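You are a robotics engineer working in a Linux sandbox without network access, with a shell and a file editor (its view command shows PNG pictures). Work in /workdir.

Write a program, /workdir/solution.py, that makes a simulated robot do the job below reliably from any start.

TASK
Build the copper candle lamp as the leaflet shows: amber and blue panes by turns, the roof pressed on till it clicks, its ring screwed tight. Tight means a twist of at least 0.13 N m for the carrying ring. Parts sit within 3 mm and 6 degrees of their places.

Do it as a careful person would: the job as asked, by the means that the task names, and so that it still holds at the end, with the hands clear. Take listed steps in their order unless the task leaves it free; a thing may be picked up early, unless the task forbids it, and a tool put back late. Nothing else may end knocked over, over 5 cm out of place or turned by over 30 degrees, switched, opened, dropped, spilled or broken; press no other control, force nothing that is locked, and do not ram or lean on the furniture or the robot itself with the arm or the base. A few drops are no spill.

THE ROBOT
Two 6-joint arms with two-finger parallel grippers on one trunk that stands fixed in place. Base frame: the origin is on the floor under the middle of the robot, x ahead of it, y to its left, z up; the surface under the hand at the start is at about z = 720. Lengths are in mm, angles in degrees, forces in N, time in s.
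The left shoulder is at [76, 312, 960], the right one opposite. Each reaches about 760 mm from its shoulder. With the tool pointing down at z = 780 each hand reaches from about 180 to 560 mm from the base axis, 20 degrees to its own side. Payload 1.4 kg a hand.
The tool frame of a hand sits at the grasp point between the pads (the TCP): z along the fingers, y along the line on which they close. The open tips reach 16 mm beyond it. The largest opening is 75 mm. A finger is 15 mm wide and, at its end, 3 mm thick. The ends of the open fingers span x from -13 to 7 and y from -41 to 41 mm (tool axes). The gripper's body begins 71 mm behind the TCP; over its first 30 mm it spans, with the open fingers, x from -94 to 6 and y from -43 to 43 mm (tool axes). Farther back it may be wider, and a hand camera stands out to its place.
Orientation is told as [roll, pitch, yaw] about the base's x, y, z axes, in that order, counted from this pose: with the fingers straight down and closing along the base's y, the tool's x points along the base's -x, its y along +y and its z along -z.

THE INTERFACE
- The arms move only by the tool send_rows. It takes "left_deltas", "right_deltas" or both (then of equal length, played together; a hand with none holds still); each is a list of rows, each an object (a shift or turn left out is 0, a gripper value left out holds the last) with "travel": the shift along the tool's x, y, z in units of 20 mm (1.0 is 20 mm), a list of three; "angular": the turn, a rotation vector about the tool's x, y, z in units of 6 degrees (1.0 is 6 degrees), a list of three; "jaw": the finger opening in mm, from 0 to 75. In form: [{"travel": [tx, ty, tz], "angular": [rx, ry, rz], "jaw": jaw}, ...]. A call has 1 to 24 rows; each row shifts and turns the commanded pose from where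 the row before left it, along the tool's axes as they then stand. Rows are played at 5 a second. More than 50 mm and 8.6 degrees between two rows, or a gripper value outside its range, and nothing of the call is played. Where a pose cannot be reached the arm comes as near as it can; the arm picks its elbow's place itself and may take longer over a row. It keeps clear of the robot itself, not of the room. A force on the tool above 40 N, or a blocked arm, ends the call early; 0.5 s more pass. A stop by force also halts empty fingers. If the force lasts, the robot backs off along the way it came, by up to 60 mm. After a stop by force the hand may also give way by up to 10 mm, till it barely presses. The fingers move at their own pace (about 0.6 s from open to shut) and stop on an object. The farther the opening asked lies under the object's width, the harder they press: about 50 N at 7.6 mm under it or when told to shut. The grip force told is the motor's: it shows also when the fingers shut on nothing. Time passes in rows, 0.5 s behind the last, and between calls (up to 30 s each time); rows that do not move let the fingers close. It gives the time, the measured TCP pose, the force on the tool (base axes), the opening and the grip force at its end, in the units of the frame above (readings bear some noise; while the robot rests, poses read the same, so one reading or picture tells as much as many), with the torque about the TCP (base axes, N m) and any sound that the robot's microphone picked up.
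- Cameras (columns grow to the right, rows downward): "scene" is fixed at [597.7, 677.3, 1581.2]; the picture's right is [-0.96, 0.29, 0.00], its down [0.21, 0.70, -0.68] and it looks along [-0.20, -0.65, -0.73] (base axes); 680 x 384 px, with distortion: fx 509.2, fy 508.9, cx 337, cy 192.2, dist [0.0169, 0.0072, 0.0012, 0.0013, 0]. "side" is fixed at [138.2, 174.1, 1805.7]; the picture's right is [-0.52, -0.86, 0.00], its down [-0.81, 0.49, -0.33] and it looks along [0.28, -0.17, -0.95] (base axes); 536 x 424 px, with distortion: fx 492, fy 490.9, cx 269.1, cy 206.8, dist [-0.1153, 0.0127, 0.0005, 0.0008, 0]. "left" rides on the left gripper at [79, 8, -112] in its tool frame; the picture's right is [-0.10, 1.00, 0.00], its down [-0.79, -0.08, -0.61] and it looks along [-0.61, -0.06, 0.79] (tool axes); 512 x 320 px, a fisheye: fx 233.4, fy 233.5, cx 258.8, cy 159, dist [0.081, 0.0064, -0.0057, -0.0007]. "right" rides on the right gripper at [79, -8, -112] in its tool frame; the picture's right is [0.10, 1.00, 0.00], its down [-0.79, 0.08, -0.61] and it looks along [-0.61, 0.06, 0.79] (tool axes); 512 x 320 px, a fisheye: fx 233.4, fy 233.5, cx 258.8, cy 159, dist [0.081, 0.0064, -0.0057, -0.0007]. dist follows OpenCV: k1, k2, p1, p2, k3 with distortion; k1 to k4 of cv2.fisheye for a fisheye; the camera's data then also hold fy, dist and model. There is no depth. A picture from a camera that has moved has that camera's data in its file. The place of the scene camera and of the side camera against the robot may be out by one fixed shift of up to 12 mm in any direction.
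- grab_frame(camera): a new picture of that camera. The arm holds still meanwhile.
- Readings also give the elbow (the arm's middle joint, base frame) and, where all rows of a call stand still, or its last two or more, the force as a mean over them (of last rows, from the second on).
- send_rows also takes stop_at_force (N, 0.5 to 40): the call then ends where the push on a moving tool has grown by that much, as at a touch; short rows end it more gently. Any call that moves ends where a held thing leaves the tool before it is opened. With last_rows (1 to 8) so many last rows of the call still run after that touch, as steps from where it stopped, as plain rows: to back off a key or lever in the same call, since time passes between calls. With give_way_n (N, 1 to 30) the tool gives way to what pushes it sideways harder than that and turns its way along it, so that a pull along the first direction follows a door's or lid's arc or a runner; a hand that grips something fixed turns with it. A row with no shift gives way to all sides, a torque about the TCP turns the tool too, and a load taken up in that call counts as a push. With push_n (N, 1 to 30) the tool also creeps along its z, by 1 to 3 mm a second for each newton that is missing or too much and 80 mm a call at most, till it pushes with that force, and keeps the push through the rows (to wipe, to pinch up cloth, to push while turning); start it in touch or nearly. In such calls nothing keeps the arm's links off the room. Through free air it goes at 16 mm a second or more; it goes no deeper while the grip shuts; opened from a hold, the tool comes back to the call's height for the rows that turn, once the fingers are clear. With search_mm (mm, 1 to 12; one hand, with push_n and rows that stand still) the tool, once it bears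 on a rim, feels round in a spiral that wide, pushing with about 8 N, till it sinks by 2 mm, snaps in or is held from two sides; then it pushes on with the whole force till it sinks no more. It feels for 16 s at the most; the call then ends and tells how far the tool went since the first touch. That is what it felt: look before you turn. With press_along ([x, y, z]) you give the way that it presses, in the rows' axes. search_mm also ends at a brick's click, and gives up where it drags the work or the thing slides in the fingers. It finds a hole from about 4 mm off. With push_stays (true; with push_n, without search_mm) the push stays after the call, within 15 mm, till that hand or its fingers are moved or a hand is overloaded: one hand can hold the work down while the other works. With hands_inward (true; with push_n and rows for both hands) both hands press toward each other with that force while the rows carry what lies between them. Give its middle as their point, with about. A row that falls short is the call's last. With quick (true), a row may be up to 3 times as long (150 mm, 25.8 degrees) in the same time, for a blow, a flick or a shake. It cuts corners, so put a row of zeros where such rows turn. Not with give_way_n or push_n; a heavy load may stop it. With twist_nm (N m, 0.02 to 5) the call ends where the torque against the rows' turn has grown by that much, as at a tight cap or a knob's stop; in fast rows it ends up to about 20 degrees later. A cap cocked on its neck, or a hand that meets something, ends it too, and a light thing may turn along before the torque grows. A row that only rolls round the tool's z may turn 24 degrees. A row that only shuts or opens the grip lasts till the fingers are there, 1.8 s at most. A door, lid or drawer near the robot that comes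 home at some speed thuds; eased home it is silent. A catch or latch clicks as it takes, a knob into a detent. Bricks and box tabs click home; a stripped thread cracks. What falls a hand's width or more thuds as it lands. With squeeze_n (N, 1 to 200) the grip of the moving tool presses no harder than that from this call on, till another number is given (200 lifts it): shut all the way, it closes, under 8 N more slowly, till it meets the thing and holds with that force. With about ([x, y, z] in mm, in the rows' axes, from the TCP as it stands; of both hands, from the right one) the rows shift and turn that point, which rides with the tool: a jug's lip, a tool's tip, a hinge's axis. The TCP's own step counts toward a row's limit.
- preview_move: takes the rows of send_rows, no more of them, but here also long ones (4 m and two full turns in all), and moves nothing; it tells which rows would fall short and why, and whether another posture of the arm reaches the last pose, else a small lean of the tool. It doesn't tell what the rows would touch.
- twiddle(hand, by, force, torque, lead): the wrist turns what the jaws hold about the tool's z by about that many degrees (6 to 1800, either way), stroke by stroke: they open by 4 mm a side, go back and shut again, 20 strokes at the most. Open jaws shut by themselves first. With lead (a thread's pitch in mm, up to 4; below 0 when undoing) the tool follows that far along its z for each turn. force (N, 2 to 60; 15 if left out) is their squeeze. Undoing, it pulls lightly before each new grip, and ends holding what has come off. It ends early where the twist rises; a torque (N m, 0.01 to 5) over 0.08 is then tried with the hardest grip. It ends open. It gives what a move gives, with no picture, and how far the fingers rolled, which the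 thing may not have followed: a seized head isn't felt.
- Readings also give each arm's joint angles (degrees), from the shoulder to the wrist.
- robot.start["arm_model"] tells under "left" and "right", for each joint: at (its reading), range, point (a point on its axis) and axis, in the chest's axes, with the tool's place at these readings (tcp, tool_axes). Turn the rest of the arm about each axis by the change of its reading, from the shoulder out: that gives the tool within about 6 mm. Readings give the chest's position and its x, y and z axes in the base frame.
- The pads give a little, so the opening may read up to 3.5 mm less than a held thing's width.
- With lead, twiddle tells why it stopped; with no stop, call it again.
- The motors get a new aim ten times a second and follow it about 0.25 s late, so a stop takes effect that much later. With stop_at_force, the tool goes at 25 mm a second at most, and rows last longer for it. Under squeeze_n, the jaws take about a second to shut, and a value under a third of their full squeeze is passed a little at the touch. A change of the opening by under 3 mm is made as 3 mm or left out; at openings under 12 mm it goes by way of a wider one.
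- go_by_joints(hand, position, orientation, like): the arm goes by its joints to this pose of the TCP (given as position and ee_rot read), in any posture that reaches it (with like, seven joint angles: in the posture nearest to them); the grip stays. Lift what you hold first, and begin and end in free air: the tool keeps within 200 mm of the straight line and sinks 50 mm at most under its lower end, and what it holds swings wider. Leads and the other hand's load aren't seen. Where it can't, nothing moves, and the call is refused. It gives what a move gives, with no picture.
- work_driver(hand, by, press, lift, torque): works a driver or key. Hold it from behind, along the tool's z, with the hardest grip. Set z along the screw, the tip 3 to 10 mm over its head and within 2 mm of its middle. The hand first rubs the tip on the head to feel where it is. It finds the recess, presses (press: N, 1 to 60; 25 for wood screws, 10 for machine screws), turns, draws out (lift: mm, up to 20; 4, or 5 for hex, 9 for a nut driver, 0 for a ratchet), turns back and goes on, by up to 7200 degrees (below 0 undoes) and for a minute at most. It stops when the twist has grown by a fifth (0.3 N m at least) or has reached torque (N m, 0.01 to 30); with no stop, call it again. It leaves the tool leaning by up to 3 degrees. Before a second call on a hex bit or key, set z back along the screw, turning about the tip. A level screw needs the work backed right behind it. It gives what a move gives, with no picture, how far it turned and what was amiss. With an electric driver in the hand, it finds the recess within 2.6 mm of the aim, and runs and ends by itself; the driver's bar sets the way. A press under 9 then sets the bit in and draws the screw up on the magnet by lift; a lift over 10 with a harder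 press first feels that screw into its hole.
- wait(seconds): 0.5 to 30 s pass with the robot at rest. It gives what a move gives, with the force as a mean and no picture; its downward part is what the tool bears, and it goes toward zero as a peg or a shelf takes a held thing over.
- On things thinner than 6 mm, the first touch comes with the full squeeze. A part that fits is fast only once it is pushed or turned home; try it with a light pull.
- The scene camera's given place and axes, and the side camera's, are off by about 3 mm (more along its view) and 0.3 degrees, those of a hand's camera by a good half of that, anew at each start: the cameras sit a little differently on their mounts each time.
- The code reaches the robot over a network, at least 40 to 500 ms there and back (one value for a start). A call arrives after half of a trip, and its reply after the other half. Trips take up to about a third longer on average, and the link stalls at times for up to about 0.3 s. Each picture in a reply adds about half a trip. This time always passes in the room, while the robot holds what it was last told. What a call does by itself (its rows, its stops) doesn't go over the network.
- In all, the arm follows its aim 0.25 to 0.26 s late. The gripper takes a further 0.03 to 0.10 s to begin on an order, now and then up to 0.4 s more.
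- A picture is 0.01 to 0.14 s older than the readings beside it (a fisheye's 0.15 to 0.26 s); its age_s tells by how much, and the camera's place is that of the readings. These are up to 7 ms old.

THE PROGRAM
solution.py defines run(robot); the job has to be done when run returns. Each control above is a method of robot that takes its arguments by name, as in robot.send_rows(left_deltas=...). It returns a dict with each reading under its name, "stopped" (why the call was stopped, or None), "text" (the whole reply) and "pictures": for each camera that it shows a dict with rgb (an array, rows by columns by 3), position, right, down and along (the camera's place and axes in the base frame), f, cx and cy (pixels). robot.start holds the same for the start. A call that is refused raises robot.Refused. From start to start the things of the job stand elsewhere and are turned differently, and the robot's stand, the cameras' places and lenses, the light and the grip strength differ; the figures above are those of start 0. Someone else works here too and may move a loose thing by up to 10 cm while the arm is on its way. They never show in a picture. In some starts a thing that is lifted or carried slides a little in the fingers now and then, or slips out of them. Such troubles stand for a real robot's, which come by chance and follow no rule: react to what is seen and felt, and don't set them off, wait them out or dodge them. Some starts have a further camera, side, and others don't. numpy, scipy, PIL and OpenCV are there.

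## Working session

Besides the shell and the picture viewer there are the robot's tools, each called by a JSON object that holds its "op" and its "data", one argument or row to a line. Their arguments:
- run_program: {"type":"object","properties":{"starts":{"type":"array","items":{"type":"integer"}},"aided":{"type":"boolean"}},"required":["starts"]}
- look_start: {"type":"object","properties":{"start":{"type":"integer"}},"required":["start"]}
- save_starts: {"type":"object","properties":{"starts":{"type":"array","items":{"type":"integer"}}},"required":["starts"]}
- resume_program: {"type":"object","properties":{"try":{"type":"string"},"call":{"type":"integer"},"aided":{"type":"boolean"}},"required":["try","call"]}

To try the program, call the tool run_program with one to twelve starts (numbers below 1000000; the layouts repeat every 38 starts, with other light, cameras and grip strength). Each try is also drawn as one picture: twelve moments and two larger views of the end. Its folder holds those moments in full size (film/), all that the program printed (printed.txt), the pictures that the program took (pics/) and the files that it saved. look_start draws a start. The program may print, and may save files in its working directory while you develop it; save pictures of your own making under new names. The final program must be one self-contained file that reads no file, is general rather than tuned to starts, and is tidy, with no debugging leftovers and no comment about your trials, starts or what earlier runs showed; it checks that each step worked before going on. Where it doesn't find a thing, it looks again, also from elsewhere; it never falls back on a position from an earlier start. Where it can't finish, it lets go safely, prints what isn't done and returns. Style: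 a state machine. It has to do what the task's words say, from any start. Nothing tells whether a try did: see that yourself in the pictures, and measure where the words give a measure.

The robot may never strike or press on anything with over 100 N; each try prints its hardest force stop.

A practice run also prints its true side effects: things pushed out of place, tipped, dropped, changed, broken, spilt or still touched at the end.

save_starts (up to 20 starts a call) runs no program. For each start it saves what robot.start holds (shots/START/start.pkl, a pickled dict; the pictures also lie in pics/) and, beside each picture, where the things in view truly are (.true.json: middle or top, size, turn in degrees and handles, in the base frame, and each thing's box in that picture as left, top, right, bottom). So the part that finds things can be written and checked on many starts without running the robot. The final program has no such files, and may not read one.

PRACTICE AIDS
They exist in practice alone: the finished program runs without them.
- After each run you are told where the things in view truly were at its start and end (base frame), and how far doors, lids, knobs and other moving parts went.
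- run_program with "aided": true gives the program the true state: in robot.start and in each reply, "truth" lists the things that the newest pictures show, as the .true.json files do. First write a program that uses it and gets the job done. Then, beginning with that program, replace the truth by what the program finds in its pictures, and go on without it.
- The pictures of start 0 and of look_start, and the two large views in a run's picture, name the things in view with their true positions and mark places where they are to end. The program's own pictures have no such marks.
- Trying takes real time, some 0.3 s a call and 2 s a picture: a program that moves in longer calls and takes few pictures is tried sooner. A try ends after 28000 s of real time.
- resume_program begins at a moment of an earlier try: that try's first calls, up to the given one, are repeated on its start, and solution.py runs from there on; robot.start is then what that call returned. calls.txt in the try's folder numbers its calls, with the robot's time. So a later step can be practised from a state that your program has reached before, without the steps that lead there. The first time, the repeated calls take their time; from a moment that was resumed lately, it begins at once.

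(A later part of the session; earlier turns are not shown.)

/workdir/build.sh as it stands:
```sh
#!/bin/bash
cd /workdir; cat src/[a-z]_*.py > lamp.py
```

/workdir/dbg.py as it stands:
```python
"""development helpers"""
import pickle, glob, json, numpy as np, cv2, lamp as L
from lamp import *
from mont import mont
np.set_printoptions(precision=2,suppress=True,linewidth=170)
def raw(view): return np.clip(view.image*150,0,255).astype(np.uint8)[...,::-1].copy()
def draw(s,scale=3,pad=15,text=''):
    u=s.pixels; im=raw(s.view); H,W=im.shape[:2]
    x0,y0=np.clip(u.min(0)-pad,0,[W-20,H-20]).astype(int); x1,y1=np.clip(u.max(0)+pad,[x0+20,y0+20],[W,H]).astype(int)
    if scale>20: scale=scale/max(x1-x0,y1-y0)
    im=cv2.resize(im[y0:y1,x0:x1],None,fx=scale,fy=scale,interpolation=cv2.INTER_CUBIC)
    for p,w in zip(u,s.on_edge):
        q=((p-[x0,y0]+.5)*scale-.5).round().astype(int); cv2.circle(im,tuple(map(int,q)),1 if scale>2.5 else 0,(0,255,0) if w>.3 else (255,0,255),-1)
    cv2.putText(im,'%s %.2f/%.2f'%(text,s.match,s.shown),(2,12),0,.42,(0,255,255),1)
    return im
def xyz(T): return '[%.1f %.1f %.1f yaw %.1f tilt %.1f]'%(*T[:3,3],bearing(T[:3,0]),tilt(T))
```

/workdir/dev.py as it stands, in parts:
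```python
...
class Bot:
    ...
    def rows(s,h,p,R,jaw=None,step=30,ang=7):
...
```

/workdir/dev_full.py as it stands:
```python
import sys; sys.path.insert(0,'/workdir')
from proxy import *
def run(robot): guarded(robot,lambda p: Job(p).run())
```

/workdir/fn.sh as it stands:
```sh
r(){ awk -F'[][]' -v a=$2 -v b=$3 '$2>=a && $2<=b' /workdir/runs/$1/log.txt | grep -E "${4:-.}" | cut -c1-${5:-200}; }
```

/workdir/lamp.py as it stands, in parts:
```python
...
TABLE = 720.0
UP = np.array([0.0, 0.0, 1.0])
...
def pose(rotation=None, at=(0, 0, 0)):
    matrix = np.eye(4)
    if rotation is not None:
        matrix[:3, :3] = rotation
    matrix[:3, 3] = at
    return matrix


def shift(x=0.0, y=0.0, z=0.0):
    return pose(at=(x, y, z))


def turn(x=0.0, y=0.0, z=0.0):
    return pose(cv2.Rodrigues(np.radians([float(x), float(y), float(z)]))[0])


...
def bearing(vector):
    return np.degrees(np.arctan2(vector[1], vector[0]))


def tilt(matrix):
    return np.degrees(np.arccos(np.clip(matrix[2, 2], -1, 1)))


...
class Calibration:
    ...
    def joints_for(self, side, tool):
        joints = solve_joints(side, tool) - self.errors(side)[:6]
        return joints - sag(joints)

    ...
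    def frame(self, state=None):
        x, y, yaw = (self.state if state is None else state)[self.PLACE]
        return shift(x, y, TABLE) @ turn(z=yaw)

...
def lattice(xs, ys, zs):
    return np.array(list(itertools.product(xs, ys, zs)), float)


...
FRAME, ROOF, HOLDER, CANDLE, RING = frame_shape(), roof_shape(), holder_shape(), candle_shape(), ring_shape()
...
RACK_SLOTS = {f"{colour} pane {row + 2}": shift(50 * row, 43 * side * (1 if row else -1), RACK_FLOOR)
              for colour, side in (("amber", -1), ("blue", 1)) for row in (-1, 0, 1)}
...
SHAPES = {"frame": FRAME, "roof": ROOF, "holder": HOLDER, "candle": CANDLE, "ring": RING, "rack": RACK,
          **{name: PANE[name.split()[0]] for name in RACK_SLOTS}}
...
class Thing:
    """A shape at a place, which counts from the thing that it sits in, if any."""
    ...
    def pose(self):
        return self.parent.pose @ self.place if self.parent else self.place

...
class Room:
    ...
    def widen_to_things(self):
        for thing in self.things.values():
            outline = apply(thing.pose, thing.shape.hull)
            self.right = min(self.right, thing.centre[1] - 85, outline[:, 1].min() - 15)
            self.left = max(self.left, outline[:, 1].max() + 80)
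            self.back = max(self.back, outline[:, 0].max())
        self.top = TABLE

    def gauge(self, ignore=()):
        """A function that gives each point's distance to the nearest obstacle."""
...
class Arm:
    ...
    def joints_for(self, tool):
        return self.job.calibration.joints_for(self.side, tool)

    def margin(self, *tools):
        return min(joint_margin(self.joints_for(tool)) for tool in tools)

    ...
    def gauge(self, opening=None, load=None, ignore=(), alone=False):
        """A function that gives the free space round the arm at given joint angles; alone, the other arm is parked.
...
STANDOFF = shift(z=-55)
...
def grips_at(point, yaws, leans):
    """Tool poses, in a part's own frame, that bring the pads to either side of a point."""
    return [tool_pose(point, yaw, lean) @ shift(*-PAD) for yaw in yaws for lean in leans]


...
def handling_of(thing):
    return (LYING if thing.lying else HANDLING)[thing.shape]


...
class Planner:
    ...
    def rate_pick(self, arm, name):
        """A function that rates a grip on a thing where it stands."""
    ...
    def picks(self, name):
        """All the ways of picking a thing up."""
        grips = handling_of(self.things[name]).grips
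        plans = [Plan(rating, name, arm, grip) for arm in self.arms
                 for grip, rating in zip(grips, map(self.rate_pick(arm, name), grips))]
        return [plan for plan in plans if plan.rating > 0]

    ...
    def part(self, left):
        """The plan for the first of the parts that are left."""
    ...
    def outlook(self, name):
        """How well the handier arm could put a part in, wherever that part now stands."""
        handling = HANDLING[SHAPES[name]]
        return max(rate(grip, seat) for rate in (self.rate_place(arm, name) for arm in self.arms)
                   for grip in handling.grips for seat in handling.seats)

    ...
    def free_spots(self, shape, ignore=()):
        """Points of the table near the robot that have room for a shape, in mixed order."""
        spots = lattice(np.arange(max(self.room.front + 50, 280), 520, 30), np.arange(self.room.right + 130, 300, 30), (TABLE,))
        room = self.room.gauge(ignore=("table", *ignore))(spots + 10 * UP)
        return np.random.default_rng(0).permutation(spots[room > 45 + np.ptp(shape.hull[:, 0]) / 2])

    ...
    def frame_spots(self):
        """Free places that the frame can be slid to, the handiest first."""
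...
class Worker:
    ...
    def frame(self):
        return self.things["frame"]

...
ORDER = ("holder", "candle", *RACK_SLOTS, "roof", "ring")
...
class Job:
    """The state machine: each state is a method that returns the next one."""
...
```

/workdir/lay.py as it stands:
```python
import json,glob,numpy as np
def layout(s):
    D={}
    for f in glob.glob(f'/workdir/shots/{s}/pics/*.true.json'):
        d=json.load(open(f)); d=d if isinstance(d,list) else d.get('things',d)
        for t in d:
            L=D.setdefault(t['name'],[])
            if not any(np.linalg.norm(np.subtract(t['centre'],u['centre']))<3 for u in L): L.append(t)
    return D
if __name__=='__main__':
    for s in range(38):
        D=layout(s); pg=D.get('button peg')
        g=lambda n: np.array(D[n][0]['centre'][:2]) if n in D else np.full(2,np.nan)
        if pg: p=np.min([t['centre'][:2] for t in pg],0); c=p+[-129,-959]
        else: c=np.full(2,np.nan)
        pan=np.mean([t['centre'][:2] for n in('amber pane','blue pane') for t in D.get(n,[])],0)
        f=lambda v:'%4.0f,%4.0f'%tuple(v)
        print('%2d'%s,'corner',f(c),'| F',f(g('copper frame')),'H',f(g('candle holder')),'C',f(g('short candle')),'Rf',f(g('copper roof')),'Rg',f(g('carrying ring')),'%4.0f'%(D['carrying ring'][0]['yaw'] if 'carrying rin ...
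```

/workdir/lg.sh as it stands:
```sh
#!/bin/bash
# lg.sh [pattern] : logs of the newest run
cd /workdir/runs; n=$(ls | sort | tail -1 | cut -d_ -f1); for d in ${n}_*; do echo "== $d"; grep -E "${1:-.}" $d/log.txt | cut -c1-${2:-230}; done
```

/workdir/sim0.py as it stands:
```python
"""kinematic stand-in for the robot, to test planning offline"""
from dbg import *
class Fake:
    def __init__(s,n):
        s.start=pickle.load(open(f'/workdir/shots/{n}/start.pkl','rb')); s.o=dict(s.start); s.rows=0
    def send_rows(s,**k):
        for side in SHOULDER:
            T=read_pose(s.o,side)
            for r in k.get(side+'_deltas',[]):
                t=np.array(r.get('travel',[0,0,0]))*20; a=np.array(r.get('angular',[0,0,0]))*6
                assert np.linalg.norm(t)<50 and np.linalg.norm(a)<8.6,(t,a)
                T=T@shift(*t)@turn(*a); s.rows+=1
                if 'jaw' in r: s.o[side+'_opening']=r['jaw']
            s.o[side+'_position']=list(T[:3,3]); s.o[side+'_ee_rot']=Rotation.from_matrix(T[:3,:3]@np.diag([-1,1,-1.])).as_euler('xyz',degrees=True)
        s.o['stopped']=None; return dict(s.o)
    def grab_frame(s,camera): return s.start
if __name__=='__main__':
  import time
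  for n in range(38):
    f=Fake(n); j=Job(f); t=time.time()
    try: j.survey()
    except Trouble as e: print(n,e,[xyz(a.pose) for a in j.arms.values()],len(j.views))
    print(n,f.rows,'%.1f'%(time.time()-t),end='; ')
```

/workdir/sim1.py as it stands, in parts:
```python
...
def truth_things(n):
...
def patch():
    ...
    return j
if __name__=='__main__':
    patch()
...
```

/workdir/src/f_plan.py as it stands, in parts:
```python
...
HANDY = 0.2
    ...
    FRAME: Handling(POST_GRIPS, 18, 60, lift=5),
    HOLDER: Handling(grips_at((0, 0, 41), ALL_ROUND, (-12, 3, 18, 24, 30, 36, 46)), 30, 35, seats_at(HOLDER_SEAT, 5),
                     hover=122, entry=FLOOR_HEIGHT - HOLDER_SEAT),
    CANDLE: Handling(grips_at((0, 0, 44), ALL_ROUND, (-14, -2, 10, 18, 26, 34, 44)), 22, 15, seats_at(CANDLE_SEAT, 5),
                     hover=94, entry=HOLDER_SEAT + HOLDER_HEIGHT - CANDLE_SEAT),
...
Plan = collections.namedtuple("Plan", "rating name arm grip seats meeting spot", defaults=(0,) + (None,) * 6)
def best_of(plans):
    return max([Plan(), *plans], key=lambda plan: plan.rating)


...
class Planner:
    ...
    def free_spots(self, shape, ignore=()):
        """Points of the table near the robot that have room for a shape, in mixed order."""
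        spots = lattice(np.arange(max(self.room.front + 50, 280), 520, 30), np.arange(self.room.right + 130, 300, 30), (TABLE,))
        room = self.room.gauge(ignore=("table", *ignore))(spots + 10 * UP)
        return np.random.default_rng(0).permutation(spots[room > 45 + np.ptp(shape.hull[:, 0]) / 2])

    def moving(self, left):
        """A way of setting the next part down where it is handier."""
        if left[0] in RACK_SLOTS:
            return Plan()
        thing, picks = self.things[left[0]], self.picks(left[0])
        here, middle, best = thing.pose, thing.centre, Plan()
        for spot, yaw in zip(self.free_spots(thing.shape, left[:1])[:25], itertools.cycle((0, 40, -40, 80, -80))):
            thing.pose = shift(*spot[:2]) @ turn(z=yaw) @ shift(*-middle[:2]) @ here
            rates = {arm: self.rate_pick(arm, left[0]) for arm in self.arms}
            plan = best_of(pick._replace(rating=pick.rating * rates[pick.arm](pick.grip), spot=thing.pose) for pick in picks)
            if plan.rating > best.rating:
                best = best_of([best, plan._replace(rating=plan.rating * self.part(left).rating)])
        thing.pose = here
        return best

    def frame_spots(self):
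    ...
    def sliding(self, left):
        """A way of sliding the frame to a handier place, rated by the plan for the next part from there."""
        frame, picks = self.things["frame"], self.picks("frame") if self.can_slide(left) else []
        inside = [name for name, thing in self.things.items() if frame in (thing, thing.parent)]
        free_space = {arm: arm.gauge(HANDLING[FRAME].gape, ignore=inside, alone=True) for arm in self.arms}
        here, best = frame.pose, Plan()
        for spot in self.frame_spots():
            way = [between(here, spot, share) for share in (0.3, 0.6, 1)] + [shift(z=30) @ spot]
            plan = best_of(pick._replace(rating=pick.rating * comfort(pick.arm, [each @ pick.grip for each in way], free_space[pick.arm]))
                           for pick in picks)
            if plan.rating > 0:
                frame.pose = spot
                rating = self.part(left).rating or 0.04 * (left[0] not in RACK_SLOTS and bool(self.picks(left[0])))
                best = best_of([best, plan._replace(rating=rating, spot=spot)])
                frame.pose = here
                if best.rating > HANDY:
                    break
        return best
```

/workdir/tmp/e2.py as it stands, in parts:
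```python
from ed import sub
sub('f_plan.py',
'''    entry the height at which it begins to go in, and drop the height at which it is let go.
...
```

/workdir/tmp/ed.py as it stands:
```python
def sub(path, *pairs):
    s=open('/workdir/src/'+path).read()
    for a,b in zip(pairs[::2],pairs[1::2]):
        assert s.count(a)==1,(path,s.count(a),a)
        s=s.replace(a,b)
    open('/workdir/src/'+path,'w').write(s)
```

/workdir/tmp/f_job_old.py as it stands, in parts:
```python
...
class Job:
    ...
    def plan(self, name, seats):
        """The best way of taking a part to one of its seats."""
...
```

```bash
cd /workdir && cat > t51.py <<'EOF'
from sim1 import *
patch()
def setup(n):
    f=Fake(n); j=Job(f); T,front,err=truth_things(n)
    for k,v in T.items(): j.things[k]=Thing(SHAPES[k],v)
    j.things.update({p:Thing(SHAPES[p],s,j.things['rack']) for p,s in RACK_SLOTS.items()})
    j.room.front=front; j.room.widen_to_things()
    print(n,{k:v[:2,3].round().tolist() for k,v in T.items()},'front',front,'right',j.room.right,'back',j.room.back)
    return j
if __name__=='__main__':
  for n,name in ((12,'candle'),(17,'holder')):
    j=setup(n); th=j.things[name]; h=handling_of(th)
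    print('picks',[(p.arm.side,round(p.rating,2),round(bearing(-(th.pose@p.grip)[:3,0])),round(180-tilt(th.pose@p.grip))) for p in j.planner.picks(name)])
    for arm in j.arms.values():
        fs=arm.gauge(h.gape,ignore=(name,),alone=True); rows=[]
        for yaw in range(0,360,15):
            for lean in range(-40,80,10):
                tool=th.pose@grips_at((0,0,42),[yaw],[lean])[0]; tools=[tool,tool@STANDOFF,shift(z=30)@tool]
                m=arm.margin(*tools); r=min(fs(arm.joints_for(t)) for t in tools)
                rows.append((min(m,r),round(m),round(r),round(bearing(tool[:3,1])),lean))
        print(arm.side,[r[1:] for r in sorted(rows,reverse=True)[:8]])
EOF
python3 t51.py
```

```text
12 {'frame': [364.0, 62.0], 'roof': [451.0, -133.0], 'holder': [247.0, 263.0], 'candle': [216.0, 70.0], 'ring': [361.0, -277.0], 'rack': [384.0, 285.0]} front 211.0 right -342.0 back 560.0
picks []
left [(37, 13, 148, -40), (17, 11, 163, -40), (31, 7, 148, -30), (7, 7, 28, -30), (12, 6, 163, -30), (9, 4, 13, -30), (22, 1, 13, -20), (47, 0, 13, 0)]
right [(30, 4, -152, 60), (3, 10, 28, -40), (2, 7, 28, -30), (63, 0, 178, 20), (54, 0, -167, 30), (51, 0, -152, 40), (49, 0, 178, 30), (48, 0, 178, 10)]
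17 {'frame': [500.0, -23.0], 'roof': [527.0, -311.0], 'holder': [641.0, -59.0], 'candle': [473.0, 148.0], 'ring': [408.0, -181.0], 'rack': [522.0, 291.0]} front 361.0 right -405.4802544672936 back 659.9971062079715
picks [('right', np.float64(0.72), 31, 36), ('right', np.float64(0.81), 31, 46), ('right', np.float64(0.54), 46, 36), ('right', np.float64(0.99), 46, 46), ('right', np.float64(0.83), 61, 46)]
left [(26, -9, 31, 60), (-10, 10, 16, 60), (-10, -7, 1, 60), (-10, -8, -14, 60), (-10, -9, 46, 30), (-10, -9, -179, -40), (-10, -3, 31, 50), (-10, -5, 136, -30)]
right [(44, 14, 136, 50), (23, 14, 136, 40), (31, 11, 151, 50), (56, 10, 136, 60), (30, 10, 121, 40), (45, 9, 151, 60), (21, 9, 166, 60), (3, 12, 151, 40)]
```

{"op": "run_program", "data": {
  "starts": [41]
}}

```text
start 41: the program ran to its end; ended at 1389 s after 907 calls; force stops 0; side effects: none; picture: runs/034_start41/film.png
truly, at the start (base frame, mm): copper frame middle [487.0, -27.0, 780.0], turned 95.0 degrees; candle holder middle [360.0, 5.0, 743.0], turned 163.0 degrees; short candle middle [313.0, 132.0, 750.0], turned -118.0 degrees; amber pane middle [433.0, 306.0, 777.0], turned -124.0 degrees; blue pane middle [384.0, 235.0, 777.0], turned -124.0 degrees; amber pane middle [426.0, 207.0, 777.0], turned -124.0 degrees; blue pane middle [474.0, 278.0, 777.0], turned -124.0 degrees; amber pane middle [516.0, 249.0, 777.0], turned -124.0 degrees; blue pane middle [467.0, 178.0, 777.0], turned -124.0 degrees; copper roof middle [564.0, -236.0, 765.0], turned -97.0 degrees; carrying ring middle [388.0, -171.0, 728.0], turned 51.0 degrees; button peg middle [390.0, 490.0, 748.0], turned 180.0 degrees; button peg middle [440.0, 490.0, 748.0], turned 180.0 degrees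; cedar rail middle [495.0, 490.0, 801.0], turned -90.0 degrees; rail rack middle [475.0, 490.0, 733.0], turned -90.0 degrees; cedar rail middle [555.0, 490.0, 801.0], turned -90.0 degrees
truly, at the end (base frame, mm): copper frame middle [388.0, 75.0, 780.0], turned 130.0 degrees; candle holder middle [388.0, 76.0, 756.0], turned -151.0 degrees; short candle middle [388.0, 77.0, 791.0], turned -124.0 degrees; amber pane middle [378.0, 129.0, 789.0], turned -170.0 degrees; blue pane middle [398.0, 23.0, 789.0], turned -170.0 degrees; amber pane middle [347.0, 41.0, 789.0], turned -50.0 degrees; blue pane middle [337.0, 94.0, 789.0], turned -110.0 degrees; amber pane middle [439.0, 57.0, 789.0], turned -110.0 degrees; blue pane middle [429.0, 111.0, 789.0], turned -50.0 degrees; copper roof middle [388.0, 75.0, 877.0], turned 10.0 degrees; carrying ring middle [388.0, 75.0, 940.0], turned 92.0 degrees; button peg middle [390.0, 490.0, 748.0], turned 180.0 degrees; cedar rail middle [495.0, 490.0, 801.0], turned -90.0 degrees; button peg middle [440.0, 490.0, 748.0], turned 180.0 degrees; pane rack middle [450.0, 242.0, 732.0], turned -124.0 degrees; cedar rail middle [555.0, 490.0, 801.0], turned -90.0 degrees
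Setback: the holder is not where it was
Not done: the ring is not screwed tight
```

```bash
cd /workdir && cmp lamp.py solution.py; ls runs/034_start41 | head; tail -32 runs/034_start41/calls.txt | cut -c1-200
```

```text
calls.txt
film
film.png
pics
printed.txt
solution.py
876 1342.3 s send_rows
877 1343.5 s send_rows
878 1345.1 s send_rows
879 1345.2 s grab_frame
880 1346.5 s send_rows
881 1350.8 s send_rows
882 1350.8 s grab_frame
883 1353.2 s send_rows
884 1353.2 s grab_frame
885 1354.5 s send_rows
886 1356.2 s send_rows
887 1357.2 s send_rows
888 1360.6 s send_rows
889 1361.8 s send_rows
890 1363.4 s send_rows
891 1363.5 s grab_frame
892 1365.0 s send_rows
893 1366.2 s send_rows
894 1366.3 s grab_frame
895 1368.4 s send_rows
896 1368.5 s grab_frame
897 1369.8 s send_rows
898 1371.9 s send_rows
899 1376.2 s send_rows
900 1378.0 s send_rows
901 1379.0 s send_rows
902 1380.6 s send_rows
903 1380.7 s grab_frame
904 1381.8 s send_rows
905 1383.5 s send_rows
906 1387.5 s send_rows
907 1388.5 s send_rows
```

```bash
cd /workdir && cat > t52.py <<'EOF'
from t51 import *
j=setup(17); P=j.planner; left=list(ORDER)
print('outlook',P.outlook('holder'),'spots',P.free_spots(HOLDER,['holder'])[:,:2].tolist())
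print('slide',[s[:2,3].round().tolist() for s in P.frame_spots()])
th=j.things['holder']; picks=P.picks('holder'); here=th.pose; middle=th.centre
for spot in P.free_spots(HOLDER,['holder']):
    for yaw in (0,40,-40):
        th.pose=shift(*spot[:2])@turn(z=yaw)@shift(*-middle[:2])@here
        r={a:P.rate_pick(a,'holder') for a in P.arms}
        print(spot[:2],yaw,round(max(r[p.arm](p.grip) for p in picks),2),end=' | ')
    print(round(P.part(left).rating,2))
EOF
python3 t52.py
```

```text
17 {'frame': [500.0, -23.0], 'roof': [527.0, -311.0], 'holder': [641.0, -59.0], 'candle': [473.0, 148.0], 'ring': [408.0, -181.0], 'rack': [522.0, 291.0]} front 361.0 right -405.4802544672936 back 659.9971062079715
outlook 0.49286931580775356 spots []
slide [[433.0, 8.0], [441.0, 8.0], [441.0, 16.0], [449.0, 0.0], [441.0, 32.0], [449.0, -8.0], [449.0, 24.0], [457.0, -8.0], [465.0, 8.0], [465.0, -8.0]]
```

```bash
cd /workdir/tmp && cat > e3.py <<'EOF'
from ed import sub
sub('f_plan.py',
'''        """Points of the table near the robot that have room for a shape, in mixed order."""
        spots = lattice(np.arange(max(self.room.front + 50, 280), 520, 30), np.arange(self.room.right + 130, 300, 30), (TABLE,))
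        room = self.room.gauge(ignore=("table", *ignore))(spots + 10 * UP)
        return np.random.default_rng(0).permutation(spots[room > 45 + np.ptp(shape.hull[:, 0]) / 2])
''','''        """Points of the table near the robot that have room for a shape, in mixed order but the cramped ones last."""
        spots = lattice(np.arange(max(self.room.front + 40, 280), 560, 20), np.arange(self.room.right + 110, 320, 20), (TABLE,))
        spots = np.random.default_rng(0).permutation(spots)
        room = self.room.gauge(ignore=("table", *ignore))(spots + 10 * UP) - np.ptp(shape.hull, axis=0)[:2].max() / 2
        return spots[room > 15][np.argsort(-np.minimum(room[room > 15], 45), kind="stable")]
''',
'''(-12, 3, 18, 24, 30, 36, 46)''','''(-36, -20, 0, 18, 24, 30, 36, 46)''',
'''(-14, -2, 10, 18, 26, 34, 44)''','''(-36, -20, 0, 10, 18, 26, 34, 46)''',
'''        here, best = frame.pose, Plan()
        for spot in self.frame_spots():''','''        here, best, blocked = frame.pose, Plan(), not self.picks(left[0])
        for spot in self.frame_spots():''',
'''0.04 * (left[0] not in RACK_SLOTS and bool(self.picks(left[0])))''','''0.04 * bool(blocked and self.picks(left[0]))''',
'''                best = best_of([best, plan._replace(rating=plan.rating * self.part(left).rating)])
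''','''                best = best_of([best, plan._replace(rating=plan.rating * self.part(left).rating)])
            if best.rating > HANDY:
                break
''')
EOF
python3 e3.py; cd ..; ./build.sh;  (timeout 560 python3 sim1.py 12 > tmp/s1.txt 2>&1 &  timeout 560 python3 sim1.py 17 > tmp/s2.txt 2>&1; wait); cut -c1-420 tmp/s1.txt tmp/s2.txt
```

```text
12  hrL0.37 MOVE:ceL0.20 ceL0.99 a2L0.42 a1L0.42 a3L0.42 b1L0.42 b2L0.42 b3L0.42 rfR1.00 !pressL10 MOVE:rgR0.18 rgR0.59* !The lamp is built. strokes 12 rows 1853 48s
17  MOVE:hrR0.45 hrL0.45 ceL1.00 SLIDE:feR0.43 a2L0.43 a1L0.43 a3L0.43 b3L0.46 b2L0.46 b1L0.46 rfR1.00 !pressL10 rgR0.66* !The lamp is built. strokes 12 rows 1928 25s
```

```bash
cd /workdir && cp dev_full.py solution.py && mkdir -p tmp/simcopy && cp lamp.py sim0.py sim1.py dbg.py lay.py mont.py tmp/simcopy/ && ln -sfn /workdir/shots tmp/simcopy/shots && cd tmp/simcopy && (OMP_NUM_THREADS=1 nohup nice -n 19 python3 sim1.py > ../sim_all.txt 2>&1 &) ; sleep 5; cat ../sim_all.txt
```

```text
(no output)
```

{"op": "run_program", "data": {
  "starts": [41,53,55,56,57,59],
  "aided": true
}}

```text
start 41: the program ran to its end; ended at 893 s after 527 calls; force stops 0; side effects: none; picture: runs/035_start41/film.png
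truly, at the start (base frame, mm): copper frame middle [487.0, -27.0, 780.0], turned 95.0 degrees; candle holder middle [360.0, 5.0, 743.0], turned 163.0 degrees; short candle middle [313.0, 132.0, 750.0], turned -118.0 degrees; amber pane middle [433.0, 306.0, 777.0], turned -124.0 degrees; blue pane middle [384.0, 235.0, 777.0], turned -124.0 degrees; amber pane middle [426.0, 207.0, 777.0], turned -124.0 degrees; blue pane middle [474.0, 278.0, 777.0], turned -124.0 degrees; amber pane middle [516.0, 249.0, 777.0], turned -124.0 degrees; blue pane middle [467.0, 178.0, 777.0], turned -124.0 degrees; copper roof middle [564.0, -236.0, 765.0], turned -97.0 degrees; carrying ring middle [388.0, -171.0, 728.0], turned 51.0 degrees; button peg middle [390.0, 490.0, 748.0], turned 180.0 degrees; button peg middle [440.0, 490.0, 748.0], turned 180.0 degrees; cedar rail middle [495.0, 490.0, 801.0], turned -90.0 degrees; rail rack middle [475.0, 490.0, 733.0], turned -90.0 degrees; cedar rail middle [555.0, 490.0, 801.0], turned -90.0 degrees
truly, at the end (base frame, mm): copper frame middle [396.0, 48.0, 780.0], turned 116.0 degrees; candle holder middle [396.0, 49.0, 756.0], turned 113.0 degrees; short candle middle [396.0, 49.0, 791.0], turned -153.0 degrees; amber pane middle [440.0, 18.0, 789.0], turned -124.0 degrees; blue pane middle [384.0, 235.0, 777.0], turned -124.0 degrees; amber pane middle [301.0, -92.0, 721.0], turned -20.0 degrees; blue pane middle [474.0, 278.0, 777.0], turned -124.0 degrees; amber pane middle [400.0, 102.0, 789.0], turned 176.0 degrees; blue pane middle [467.0, 178.0, 777.0], turned -124.0 degrees; copper roof middle [564.0, -236.0, 765.0], turned -97.0 degrees; carrying ring middle [388.0, -171.0, 728.0], turned 51.0 degrees; button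 peg middle [390.0, 490.0, 748.0], turned 180.0 degrees; cedar rail middle [495.0, 490.0, 801.0], turned -90.0 degrees; button peg middle [440.0, 490.0, 748.0], turned 180.0 degrees; pane rack middle [450.0, 242.0, 732.0], turned -124.0 degrees; cedar rail middle [555.0, 490.0, 801.0], turned -90.0 degrees

start 53: the program ran to its end; ended at 779 s after 538 calls; force stops 0; side effects: none; picture: runs/035_start53/film.png
truly, at the start (base frame, mm): copper frame middle [505.0, 19.0, 780.0], turned 94.0 degrees; candle holder middle [386.0, -43.0, 743.0], turned -11.0 degrees; short candle middle [398.0, 111.0, 750.0], turned 97.0 degrees; amber pane middle [434.0, 282.0, 777.0], turned -91.0 degrees; blue pane middle [432.0, 196.0, 777.0], turned -91.0 degrees; amber pane middle [482.0, 195.0, 777.0], turned -91.0 degrees; blue pane middle [484.0, 281.0, 777.0], turned -91.0 degrees; amber pane middle [534.0, 280.0, 777.0], turned -91.0 degrees; blue pane middle [532.0, 194.0, 777.0], turned -91.0 degrees; copper roof middle [510.0, -282.0, 765.0], turned -72.0 degrees; carrying ring middle [506.0, -136.0, 728.0], turned -27.0 degrees; button peg middle [490.0, 490.0, 748.0], turned 180.0 degrees; drilled stile middle [440.0, 750.0, 738.0], turned -90.0 degrees; button peg middle [540.0, 490.0, 748.0], turned 180.0 degrees; cedar rail middle [595.0, 490.0, 801.0], turned -90.0 degrees; plain stile middle [515.0, 750.0, 738.0], turned -90.0 degrees
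truly, at the end (base frame, mm): copper frame middle [438.0, 53.0, 780.0], turned 100.0 degrees; candle holder middle [437.0, 52.0, 756.0], turned -1.0 degrees; short candle middle [438.0, 52.0, 791.0], turned 83.0 degrees; amber pane middle [385.0, 43.0, 789.0], turned -79.0 degrees; blue pane middle [403.0, 93.0, 789.0], turned -139.0 degrees; amber pane middle [473.0, 11.0, 789.0], turned -139.0 degrees; blue pane middle [491.0, 63.0, 789.0], turned -79.0 degrees; amber pane middle [456.0, 104.0, 789.0], turned 161.0 degrees; blue pane middle [420.0, 1.0, 789.0], turned 161.0 degrees; copper roof middle [438.0, 53.0, 877.0], turned -19.0 degrees; carrying ring middle [438.0, 53.0, 940.0], turned -19.0 degrees; button peg middle [490.0, 490.0, 748.0], turned 180.0 degrees; pane rack middle [483.0, 238.0, 732.0], turned -91.0 degrees; button peg middle [540.0, 490.0, 748.0], turned 180.0 degrees; cedar rail middle [595.0, 490.0, 801.0], turned -90.0 degrees; rail rack middle [575.0, 490.0, 733.0], turned -90.0 degrees

start 55: the program ran to its end; ended at 1123 s after 585 calls; force stops 0; side effects: none; picture: runs/035_start55/film.png
truly, at the start (base frame, mm): copper frame middle [500.0, -23.0, 780.0], turned 113.0 degrees; candle holder middle [641.0, -59.0, 743.0], turned -74.0 degrees; short candle middle [473.0, 148.0, 750.0], turned 14.0 degrees; amber pane middle [463.0, 320.0, 777.0], turned -76.0 degrees; blue pane middle [484.0, 237.0, 777.0], turned -76.0 degrees; amber pane middle [532.0, 249.0, 777.0], turned -76.0 degrees; blue pane middle [511.0, 332.0, 777.0], turned -76.0 degrees; amber pane middle [560.0, 345.0, 777.0], turned -76.0 degrees; blue pane middle [581.0, 261.0, 777.0], turned -76.0 degrees; copper roof middle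 [527.0, -311.0, 765.0], turned 86.0 degrees; carrying ring middle [432.0, -184.0, 728.0], turned 82.0 degrees; button peg middle [490.0, 540.0, 748.0], turned 180.0 degrees; button peg middle [540.0, 540.0, 748.0], turned 180.0 degrees; drilled stile middle [440.0, 800.0, 738.0], turned -90.0 degrees; cedar rail middle [595.0, 540.0, 801.0], turned -90.0 degrees; rail rack middle [575.0, 540.0, 733.0], turned -90.0 degrees
truly, at the end (base frame, mm): copper frame middle [430.0, 54.0, 780.0], turned 117.0 degrees; candle holder middle [430.0, 53.0, 756.0], turned -97.0 degrees; short candle middle [430.0, 53.0, 791.0], turned -7.0 degrees; amber pane middle [426.0, 213.0, 721.0], turned 179.0 degrees; blue pane middle [484.0, 237.0, 777.0], turned -76.0 degrees; amber pane middle [475.0, 25.0, 789.0], turned -123.0 degrees; blue pane middle [511.0, 332.0, 777.0], turned -76.0 degrees; amber pane middle [560.0, 345.0, 777.0], turned -76.0 degrees; blue pane middle [581.0, 261.0, 777.0], turned -76.0 degrees; copper roof middle [527.0, -311.0, 765.0], turned 86.0 degrees; carrying ring middle [432.0, -184.0, 728.0], turned 82.0 degrees; button peg middle [490.0, 540.0, 748.0], turned 180.0 degrees; pane rack middle [522.0, 291.0, 732.0], turned -76.0 degrees; button peg middle [540.0, 540.0, 748.0], turned 180.0 degrees; cedar rail middle [595.0, 540.0, 801.0], turned -90.0 degrees; rail rack middle [575.0, 540.0, 733.0], turned -90.0 degrees

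start 56: the program ran to its end; ended at 821 s after 517 calls; force stops 0; side effects: none; picture: runs/035_start56/film.png
truly, at the start (base frame, mm): copper frame middle [498.0, 34.0, 780.0], turned 1.0 degrees; candle holder middle [388.0, -97.0, 743.0], turned 106.0 degrees; short candle middle [405.0, 244.0, 750.0], turned -30.0 degrees; amber pane middle [457.0, 265.0, 777.0], turned -91.0 degrees; blue pane middle [457.0, 179.0, 777.0], turned -91.0 degrees; amber pane middle [507.0, 179.0, 777.0], turned -91.0 degrees; blue pane middle [507.0, 265.0, 777.0], turned -91.0 degrees; amber pane middle [557.0, 264.0, 777.0], turned -91.0 degrees; blue pane middle [557.0, 178.0, 777.0], turned -91.0 degrees; copper roof middle [509.0, -261.0, 765.0], turned -83.0 degrees; carrying ring middle [351.0, -250.0, 728.0], turned -156.0 degrees; button peg middle [390.0, 490.0, 748.0], turned 180.0 degrees; button peg middle [440.0, 490.0, 748.0], turned 180.0 degrees; cedar rail middle [495.0, 490.0, 801.0], turned -90.0 degrees; drilled stile middle [340.0, 750.0, 738.0], turned -90.0 degrees; rail rack middle [475.0, 490.0, 733.0], turned -90.0 degrees
truly, at the end (base frame, mm): copper frame middle [390.0, 59.0, 780.0], turned -28.0 degrees; candle holder middle [390.0, 59.0, 756.0], turned 107.0 degrees; short candle middle [390.0, 59.0, 791.0], turned -88.0 degrees; amber pane middle [444.0, 61.0, 789.0], turned -88.0 degrees; blue pane middle [337.0, 56.0, 789.0], turned -88.0 degrees; amber pane middle [361.0, 105.0, 789.0], turned -148.0 degrees; blue pane middle [416.0, 107.0, 789.0], turned 152.0 degrees; amber pane middle [365.0, 11.0, 789.0], turned 152.0 degrees; blue pane middle [419.0, 13.0, 789.0], turned -148.0 degrees; copper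 roof middle [390.0, 59.0, 877.0], turned -28.0 degrees; carrying ring middle [390.0, 59.0, 940.0], turned 152.0 degrees; button peg middle [390.0, 490.0, 748.0], turned 180.0 degrees; cedar rail middle [495.0, 490.0, 801.0], turned -90.0 degrees; button peg middle [440.0, 490.0, 748.0], turned 180.0 degrees; rail rack middle [475.0, 490.0, 733.0], turned -90.0 degrees; cedar rail middle [555.0, 490.0, 801.0], turned -90.0 degrees

start 57: the program ran to its end; ended at 1023 s after 540 calls; force stops 0; side effects: none; picture: runs/035_start57/film.png
truly, at the start (base frame, mm): copper frame middle [567.0, -8.0, 780.0], turned 129.0 degrees; candle holder middle [425.0, -82.0, 743.0], turned -75.0 degrees; short candle middle [407.0, 198.0, 750.0], turned 17.0 degrees; amber pane middle [487.0, 281.0, 777.0], turned -57.0 degrees; blue pane middle [534.0, 208.0, 777.0], turned -57.0 degrees; amber pane middle [576.0, 236.0, 777.0], turned -57.0 degrees; blue pane middle [529.0, 308.0, 777.0], turned -57.0 degrees; amber pane middle [571.0, 335.0, 777.0], turned -57.0 degrees; blue pane middle [618.0, 263.0, 777.0], turned -57.0 degrees; copper roof middle [596.0, -257.0, 765.0], turned 96.0 degrees; carrying ring middle [420.0, -302.0, 728.0], turned -77.0 degrees; pane rack middle [552.0, 272.0, 732.0], turned -57.0 degrees; button peg middle [490.0, 540.0, 748.0], turned 180.0 degrees; button peg middle [540.0, 540.0, 748.0], turned 180.0 degrees; cedar rail middle [595.0, 540.0, 801.0], turned -90.0 degrees; rail rack middle [575.0, 540.0, 733.0], turned -90.0 degrees
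truly, at the end (base frame, mm): copper frame middle [442.0, 62.0, 780.0], turned 105.0 degrees; candle holder middle [442.0, 62.0, 756.0], turned -82.0 degrees; short candle middle [442.0, 62.0, 791.0], turned -20.0 degrees; amber pane middle [428.0, 9.0, 789.0], turned 165.0 degrees; blue pane middle [455.0, 114.0, 789.0], turned 165.0 degrees; amber pane middle [403.0, 100.0, 789.0], turned -135.0 degrees; blue pane middle [389.0, 48.0, 789.0], turned -75.0 degrees; amber pane middle [494.0, 76.0, 789.0], turned -75.0 degrees; blue pane middle [480.0, 24.0, 789.0], turned -135.0 degrees; copper roof middle [442.0, 62.0, 877.0], turned 105.0 degrees; carrying ring middle [442.0, 62.0, 940.0], turned -25.0 degrees; button peg middle [490.0, 540.0, 748.0], turned 180.0 degrees; button peg middle [540.0, 540.0, 748.0], turned 180.0 degrees; pane rack middle [552.0, 272.0, 732.0], turned -57.0 degrees; cedar rail middle [595.0, 540.0, 801.0], turned -90.0 degrees; rail rack middle [575.0, 540.0, 733.0], turned -90.0 degrees

start 59: the program ran to its end; ended at 863 s after 554 calls; force stops 0; side effects: none; picture: runs/035_start59/film.png
truly, at the start (base frame, mm): copper frame middle [527.0, -32.0, 780.0], turned -95.0 degrees; candle holder middle [387.0, -136.0, 743.0], turned -72.0 degrees; short candle middle [401.0, 58.0, 750.0], turned 53.0 degrees; amber pane middle [478.0, 244.0, 777.0], turned -93.0 degrees; blue pane middle [474.0, 158.0, 777.0], turned -93.0 degrees; amber pane middle [524.0, 155.0, 777.0], turned -93.0 degrees; blue pane middle [528.0, 241.0, 777.0], turned -93.0 degrees; amber pane middle [578.0, 239.0, 777.0], turned -93.0 degrees; blue pane middle [574.0, 153.0, 777.0], turned -93.0 degrees; copper roof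 middle [561.0, -250.0, 765.0], turned -88.0 degrees; carrying ring middle [438.0, -254.0, 728.0], turned 16.0 degrees; button peg middle [440.0, 440.0, 748.0], turned 180.0 degrees; button peg middle [490.0, 440.0, 748.0], turned 180.0 degrees; cedar rail middle [545.0, 440.0, 801.0], turned -90.0 degrees; drilled stile middle [390.0, 700.0, 738.0], turned -90.0 degrees; rail rack middle [525.0, 440.0, 733.0], turned -90.0 degrees
truly, at the end (base frame, mm): copper frame middle [391.0, 42.0, 780.0], turned -85.0 degrees; candle holder middle [392.0, 43.0, 756.0], turned -99.0 degrees; short candle middle [392.0, 43.0, 791.0], turned 16.0 degrees; amber pane middle [337.0, 38.0, 789.0], turned -85.0 degrees; blue pane middle [368.0, -7.0, 789.0], turned 155.0 degrees; amber pane middle [414.0, 91.0, 789.0], turned 155.0 degrees; blue pane middle [445.0, 47.0, 789.0], turned -85.0 degrees; amber pane middle [422.0, -2.0, 789.0], turned -145.0 degrees; blue pane middle [360.0, 87.0, 789.0], turned -145.0 degrees; copper roof middle [391.0, 42.0, 877.0], turned -25.0 degrees; carrying ring middle [391.0, 42.0, 940.0], turned 145.0 degrees; button peg middle [440.0, 440.0, 748.0], turned 180.0 degrees; button peg middle [490.0, 440.0, 748.0], turned 180.0 degrees; cedar rail middle [545.0, 440.0, 801.0], turned -90.0 degrees; rail rack middle [525.0, 440.0, 733.0], turned -90.0 degrees; cedar rail middle [605.0, 440.0, 801.0], turned -90.0 degrees
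```

```bash
cd /workdir; ./lg.sh "Setback|Not done|built|Trace|Error" 150; cut -c1-260 tmp/sim_all.txt | grep -E "Setback|Not done"; wc -l tmp/sim_all.txt
```

```text
== 035_start41
[242] Setback: the amber pane 2 is not where it was
[298] Setback: the amber pane 2 is nowhere to be seen
[348] Setback: the amber pane 2 is nowhere to be seen
[406] Setback: the amber pane 2 is nowhere to be seen
[461] Setback: the amber pane 2 is nowhere to be seen
[483] Setback: the amber pane 2 is not where it was
[523] Setback: the right arm finds no free way
[527] Not done: the amber pane 2 is not put in; the blue pane 1 is not put in; the blue pane 2 is not put in; the blue pane 3 is not put in; the roof 
== 035_start53
[538] The lamp is built.
== 035_start55
[57] Setback: the holder has slipped out of the fingers
[72] Setback: the holder is not where it was
[243] Setback: the amber pane 3 is not where it was
[300] Setback: the amber pane 3 is nowhere to be seen
[355] Setback: the amber pane 3 is nowhere to be seen
[412] Setback: the amber pane 3 is nowhere to be seen
[470] Setback: the amber pane 3 is nowhere to be seen
[525] Setback: the amber pane 3 is nowhere to be seen
[581] Setback: the amber pane 3 is nowhere to be seen
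[585] Not done: the amber pane 1 is not put in; the amber pane 3 is not put in; the blue pane 1 is not put in; the blue pane 2 is not put in; the blue
== 035_start56
[517] The lamp is built.
== 035_start57
[540] The lamp is built.
== 035_start59
[337] Setback: the roof does not go over the posts
[554] The lamp is built.
13  hrR0.42 ceL1.00 a3L0.38 a1L0.38 a2L0.38 b2L0.38 b1L0.38 b3L0.38 rfR1.00 !pressR10 rgR0.67* !Setback: the right arm finds no free way !Setback: the right hand finds no place to watch from !The lamp is built. strokes 12 rows 1832 19s
24  hrR0.49 ceL1.00 SLIDE:feR0.45 a2L0.45 a3L0.45 a1L0.45 b1L0.47 b2L0.47 b3L0.47 rfR1.00 !pressL10 rgR0.65* !Setback: the left arm can't reach along its line !The lamp is built. strokes 13 rows 1904 24s
27  hrL0.37 ceL1.00 a2L0.38 a3L0.38 a1L0.38 b3L0.40 b1L0.40 b2L0.40 rfR0.91 !pressL17 MOVE:rgR0.10 rgR0.67* !Setback: the right hand finds no place to watch from !Setback: the right hand finds no place to watch from !Setback: the right hand finds no place to w
28  hrR0.48 ceL1.00 a3L0.33 a1L0.33 a2L0.33 b2L0.33 b3L0.33 b1L0.33 rfR0.72 !pressR17 rgR0.44* !Setback: the right hand finds no place to watch from !Setback: the right hand finds no place to watch from !Setback: the right hand finds no place to watch from !Se
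32  hrR0.49 ceL0.99 SLIDE:feR0.42 a2L0.42 a3L0.42 a1L0.42 b3L0.46 b2L0.46 b1L0.46 rfR0.99 !pressL17 !Setback: no hand can put the ring in !Setback: no hand can put the ring in !Setback: no hand can put the ring in !Setback: no hand can put the ring in !Setback
34  SLIDE:feL0.39 hrR0.39 ceL1.00 a3L0.34 a2L0.34 a1L0.34 b2L0.34 b1L0.34 b3L0.34 rfR0.93 !pressL17 rgR0.46* !Setback: the right hand finds no place to watch from !Setback: the right hand finds no place to watch from !Setback: the right hand finds no place to 
38 tmp/sim_all.txt
```

```bash
cd /workdir && . ./fn.sh; r 035_start41 196 244 "STATE|rel|see held|jaws|Setb|STOP" 175; echo; r 035_start55 215 245 "STATE|rel|see held|jaws|Setb|STOP" 175
```

```text
[197]   see held amber pane 1 0.76/0.83 ('grip', array([ 8.3, -0.4, 44.9]), 'tilt 0.3') 
[197]   rel [47.0 27.8 120.9 yaw 30.0 tilt 0.1] F [1.9, -1.4, 0.6] lag [-1.  -0.5  1.4] true [ 3. 54.] z120.0 t0 ft0
[199]   see held amber pane 1 0.76/0.83 ('grip', array([ 8.3, -0.4, 44.9]), 'tilt 0.4') 
[199]   rel [47.0 27.1 121.3 yaw 30.1 tilt 0.1] F [0.0, 0.3, -1.5] lag [-0.7 -0.2  1.1] true [ 4. 53.] z121.0 t0 ft0
[201]   see held amber pane 1 0.63/0.84 ('grip', array([ 8.3, -0.4, 44.9]), 'tilt 0.3') 
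[201]   rel [47.5 27.8 113.1 yaw 29.7 tilt 0.1] F [-0.4, -0.5, -0.2] lag [-0.8  1.   2. ] true [ 4. 54.] z112.0 t0 ft0
[204]   jaws left 62 -> 62.3 N 0.0
[206] STATE choose ['amber pane 2'] amber pane 1 left 0.50 meet=False spot=None t=310
[206] STATE pick ['amber pane 2'] amber pane 2 left 0.50 meet=False spot=None t=310
[207]   jaws left 66 -> 66.5 N 0.0
[214]   jaws left 0 -> 52.4 N 15.6
[216]   see held amber pane 2 0.74/0.83 ('grip', array([ 3.7, -0.3, 46.8]), 'tilt 1.8') 
[216] STATE put_in ['amber pane 2'] amber pane 2 left 0.50 meet=False spot=None t=322
[218]   see held amber pane 2 0.84/0.82 ('grip', array([ 9.1, -1.1, 40.2]), 'tilt 0.3') 
[218]   rel [-53.4 30.1 142.0 yaw 149.4 tilt 0.5] F [-2.0, 3.0, -1.6] lag [-0.9 -0.5  2.4] true [-50. -24.] z134.0 t2 ft0
[220]   see held amber pane 2 0.67/0.82 ('grip', array([ 9.1, -1.1, 40.2]), 'tilt 0.6') 
[220]   rel [-47.1 26.3 128.1 yaw 150.5 tilt 0.5] F [2.0, -1.0, 10.8] lag [-0.8 -1.1  6.6] true [-43. -20.] z120.0 t2 ft0
[222]   see held amber pane 2 0.81/0.80 ('grip', array([19.1, -1.3, 24.4]), 'tilt 6.1') 
[222]   rel [-48.2 26.8 132.5 yaw 150.4 tilt 5.7] F [3.0, 0.6, 18.8] lag [ 8.8  1.9 12.2] true [-36. -17.] z120.0 t12 ft0
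[225]   see held amber pane 2 0.83/0.80 ('grip', array([18. , -0.7, 28.1]), 'tilt 6.0') 
[225]   rel [-57.7 35.2 116.0 yaw 149.2 tilt 5.9] F [0.5, -3.0, -0.6] lag [-3.9 -0.3  1.1] true [-49. -21.] z107.0 t11 ft0
[227]   see held amber pane 2 0.80/0.80 ('grip', array([21.6, -1.1, 25.2]), 'tilt 5.8') 
[227]   rel [-58.2 34.1 121.0 yaw 149.7 tilt 5.7] F [1.7, -3.1, 0.8] lag [-5.5 -0.9 -0.4] true [-47. -21.] z111.0 t13 ft0
[229]   see held amber pane 2 0.75/0.82 ('grip', array([25.2, -1.6, 22.7]), 'tilt 6.4') 
[229]   rel [-57.7 33.1 123.3 yaw 149.2 tilt 6.4] F [1.7, -3.3, 0.5] lag [-6.7 -1.2 -0.3] true [-45. -20.] z114.0 t15 ft0
[231]   see held amber pane 2 0.72/0.84 ('grip', array([30. , -2.1, 19. ]), 'tilt 4.6') 
[231]   rel [-58.1 33.1 124.1 yaw 149.6 tilt 4.4] F [0.8, -3.6, 0.2] lag [-7.1 -1.5 -0.8] true [-44. -20.] z115.0 t16 ft0
[233]   see held amber pane 2 0.72/0.84 ('grip', array([34.2, -2.4, 15. ]), 'tilt 4.7') 
[233]   rel [-59.2 32.7 126.1 yaw 150.9 tilt 4.7] F [0.9, -2.6, 0.7] lag [-6.6 -2.  -0.9] true [-41. -18.] z117.0 t20 ft0
[235]   see held amber pane 2 0.31/0.85 ('grip', array([34.2, -2.3, 15. ]), 'tilt 1.9') 
[235]   rel [-52.2 29.0 122.9 yaw 150.7 tilt 1.8] F [0.3, -2.7, 0.3] lag [-7.3 -2.5 -1.8] true [-39. -17.] z118.0 t23 ft0
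[237]   see held amber pane 2 0.08/0.85 ('grip', array([34.2, -2.4, 15. ]), 'tilt 1.2') 
[237]   rel [-48.9 24.2 114.3 yaw 151.1 tilt 1.2] F [-0.4, -0.6, 1.4] lag [-4.4 -2.6  0.6] true [-38. -18.] z112.0 t28 ft0
[240]   jaws left 62 -> 62.3 N 0.1
[242] Setback: the amber pane 2 is not where it was
[242] STATE recover ['amber pane 2'] amber pane 2 left 0.50 meet=False spot=None t=351
[244]   jaws left 74 -> 74.5 N 0.1

[215]   see held amber pane 3 0.04/0.87 ('grip', array([20.4,  0.2, 41.4]), 'tilt 0.3') 
[215]   rel [45.2 28.7 123.6 yaw 30.2 tilt 0.1] F [-2.6, 0.8, 3.2] lag [-2.9  0.7  3.1] true [-1. 53.] z120.0 t1 ft0
[217]   see held amber pane 3 0.04/0.87 ('grip', array([20.4,  0.2, 41.4]), 'tilt 0.5') 
[217]   rel [44.6 28.0 123.5 yaw 30.2 tilt 0.3] F [-2.7, 1.0, 2.9] lag [-4.   0.2  3.4] true [ 0. 53.] z120.0 t1 ft0
[219]   see held amber pane 3 0.03/0.87 ('grip', array([20.4,  0.2, 41.4]), 'tilt 1.0') 
[219]   rel [44.4 28.0 123.3 yaw 30.3 tilt 0.9] F [0.3, 0.7, 7.1] lag [-4.3  0.2  3.8] true [ 0. 53.] z119.0 t1 ft0
[221]   see held amber pane 3 0.00/0.88 ('grip', array([20.4,  0.2, 41.4]), 'tilt 0.8') 
[221]   rel [43.3 27.2 123.5 yaw 30.2 tilt 0.7] F [2.0, 1.0, 8.0] lag [-5.5 -1.3  4.3] true [ 0. 52.] z119.0 t1 ft0
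[223]   see held amber pane 3 0.02/0.88 ('grip', array([20.4,  0.2, 41.4]), 'tilt 1.0') 
[223]   rel [42.0 26.1 123.5 yaw 29.9 tilt 0.9] F [3.0, 0.3, 9.0] lag [-6.4 -3.2  4.5] true [ 0. 52.] z119.0 t1 ft0
[225]   see held amber pane 3 0.13/0.88 ('grip', array([20.4,  0.2, 41.4]), 'tilt 3.6') 
[225]   rel [29.6 15.6 120.8 yaw 29.2 tilt 3.6] F [-1.1, -1.0, 12.3] lag [ -4.3 -11.3  11.8] true [ 0. 46.] z118.0 t8 ft0
[228]   see held amber pane 3 0.03/0.88 ('grip', array([20.4,  0.2, 41.4]), 'tilt 0.8') 
[228]   rel [51.6 28.0 118.1 yaw 29.9 tilt 0.9] F [4.2, -1.0, 0.7] lag [-2.7 -1.2 -0.8] true [ 2. 62.] z115.0 t5 ft0
[230]   see held amber pane 3 0.04/0.89 ('grip', array([20.4,  0.2, 41.4]), 'tilt 0.7') 
[230]   rel [51.7 26.9 120.6 yaw 30.1 tilt 0.8] F [-0.9, -0.2, -1.5] lag [-1.2  0.8 -1.6] true [ 3. 61.] z117.0 t5 ft0
[232]   see held amber pane 3 0.02/0.89 ('grip', array([20.4,  0.2, 41.4]), 'tilt 0.5') 
[232]   rel [49.9 25.9 121.5 yaw 30.1 tilt 0.7] F [1.7, 0.3, -1.6] lag [-0.6  1.3 -1.9] true [ 2. 59.] z118.0 t5 ft0
[234]   see held amber pane 3 0.02/0.88 ('grip', array([20.4,  0.2, 41.4]), 'tilt 0.4') 
[234]   rel [48.1 25.5 123.5 yaw 29.6 tilt 0.6] F [-1.9, 0.7, -1.2] lag [-0.   1.2 -1.1] true [ 2. 58.] z120.0 t5 ft0
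[236]   see held amber pane 3 0.01/0.88 ('grip', array([20.4,  0.2, 41.4]), 'tilt 0.1') 
[236]   rel [46.7 26.3 124.2 yaw 29.7 tilt 0.1] F [-0.3, -0.4, -0.7] lag [0.1 0.8 0.1] true [ 0. 57.] z121.0 t5 ft0
[238]   see held amber pane 3 0.02/0.88 ('grip', array([20.4,  0.2, 41.4]), 'tilt 0.6') 
[238]   rel [46.3 28.7 111.9 yaw 29.9 tilt 0.4] F [-1.2, -0.3, -0.3] lag [-1.2  1.3  0.1] true [-2. 57.] z108.0 t5 ft0
[241]   jaws left 62 -> 62.5 N 0.0
[243] Setback: the amber pane 3 is not where it was
[243] STATE recover ['amber pane 1'] amber pane 3 left 0.41 meet=False spot=None t=420
[245]   jaws left 74 -> 74.7 N 0.0
```

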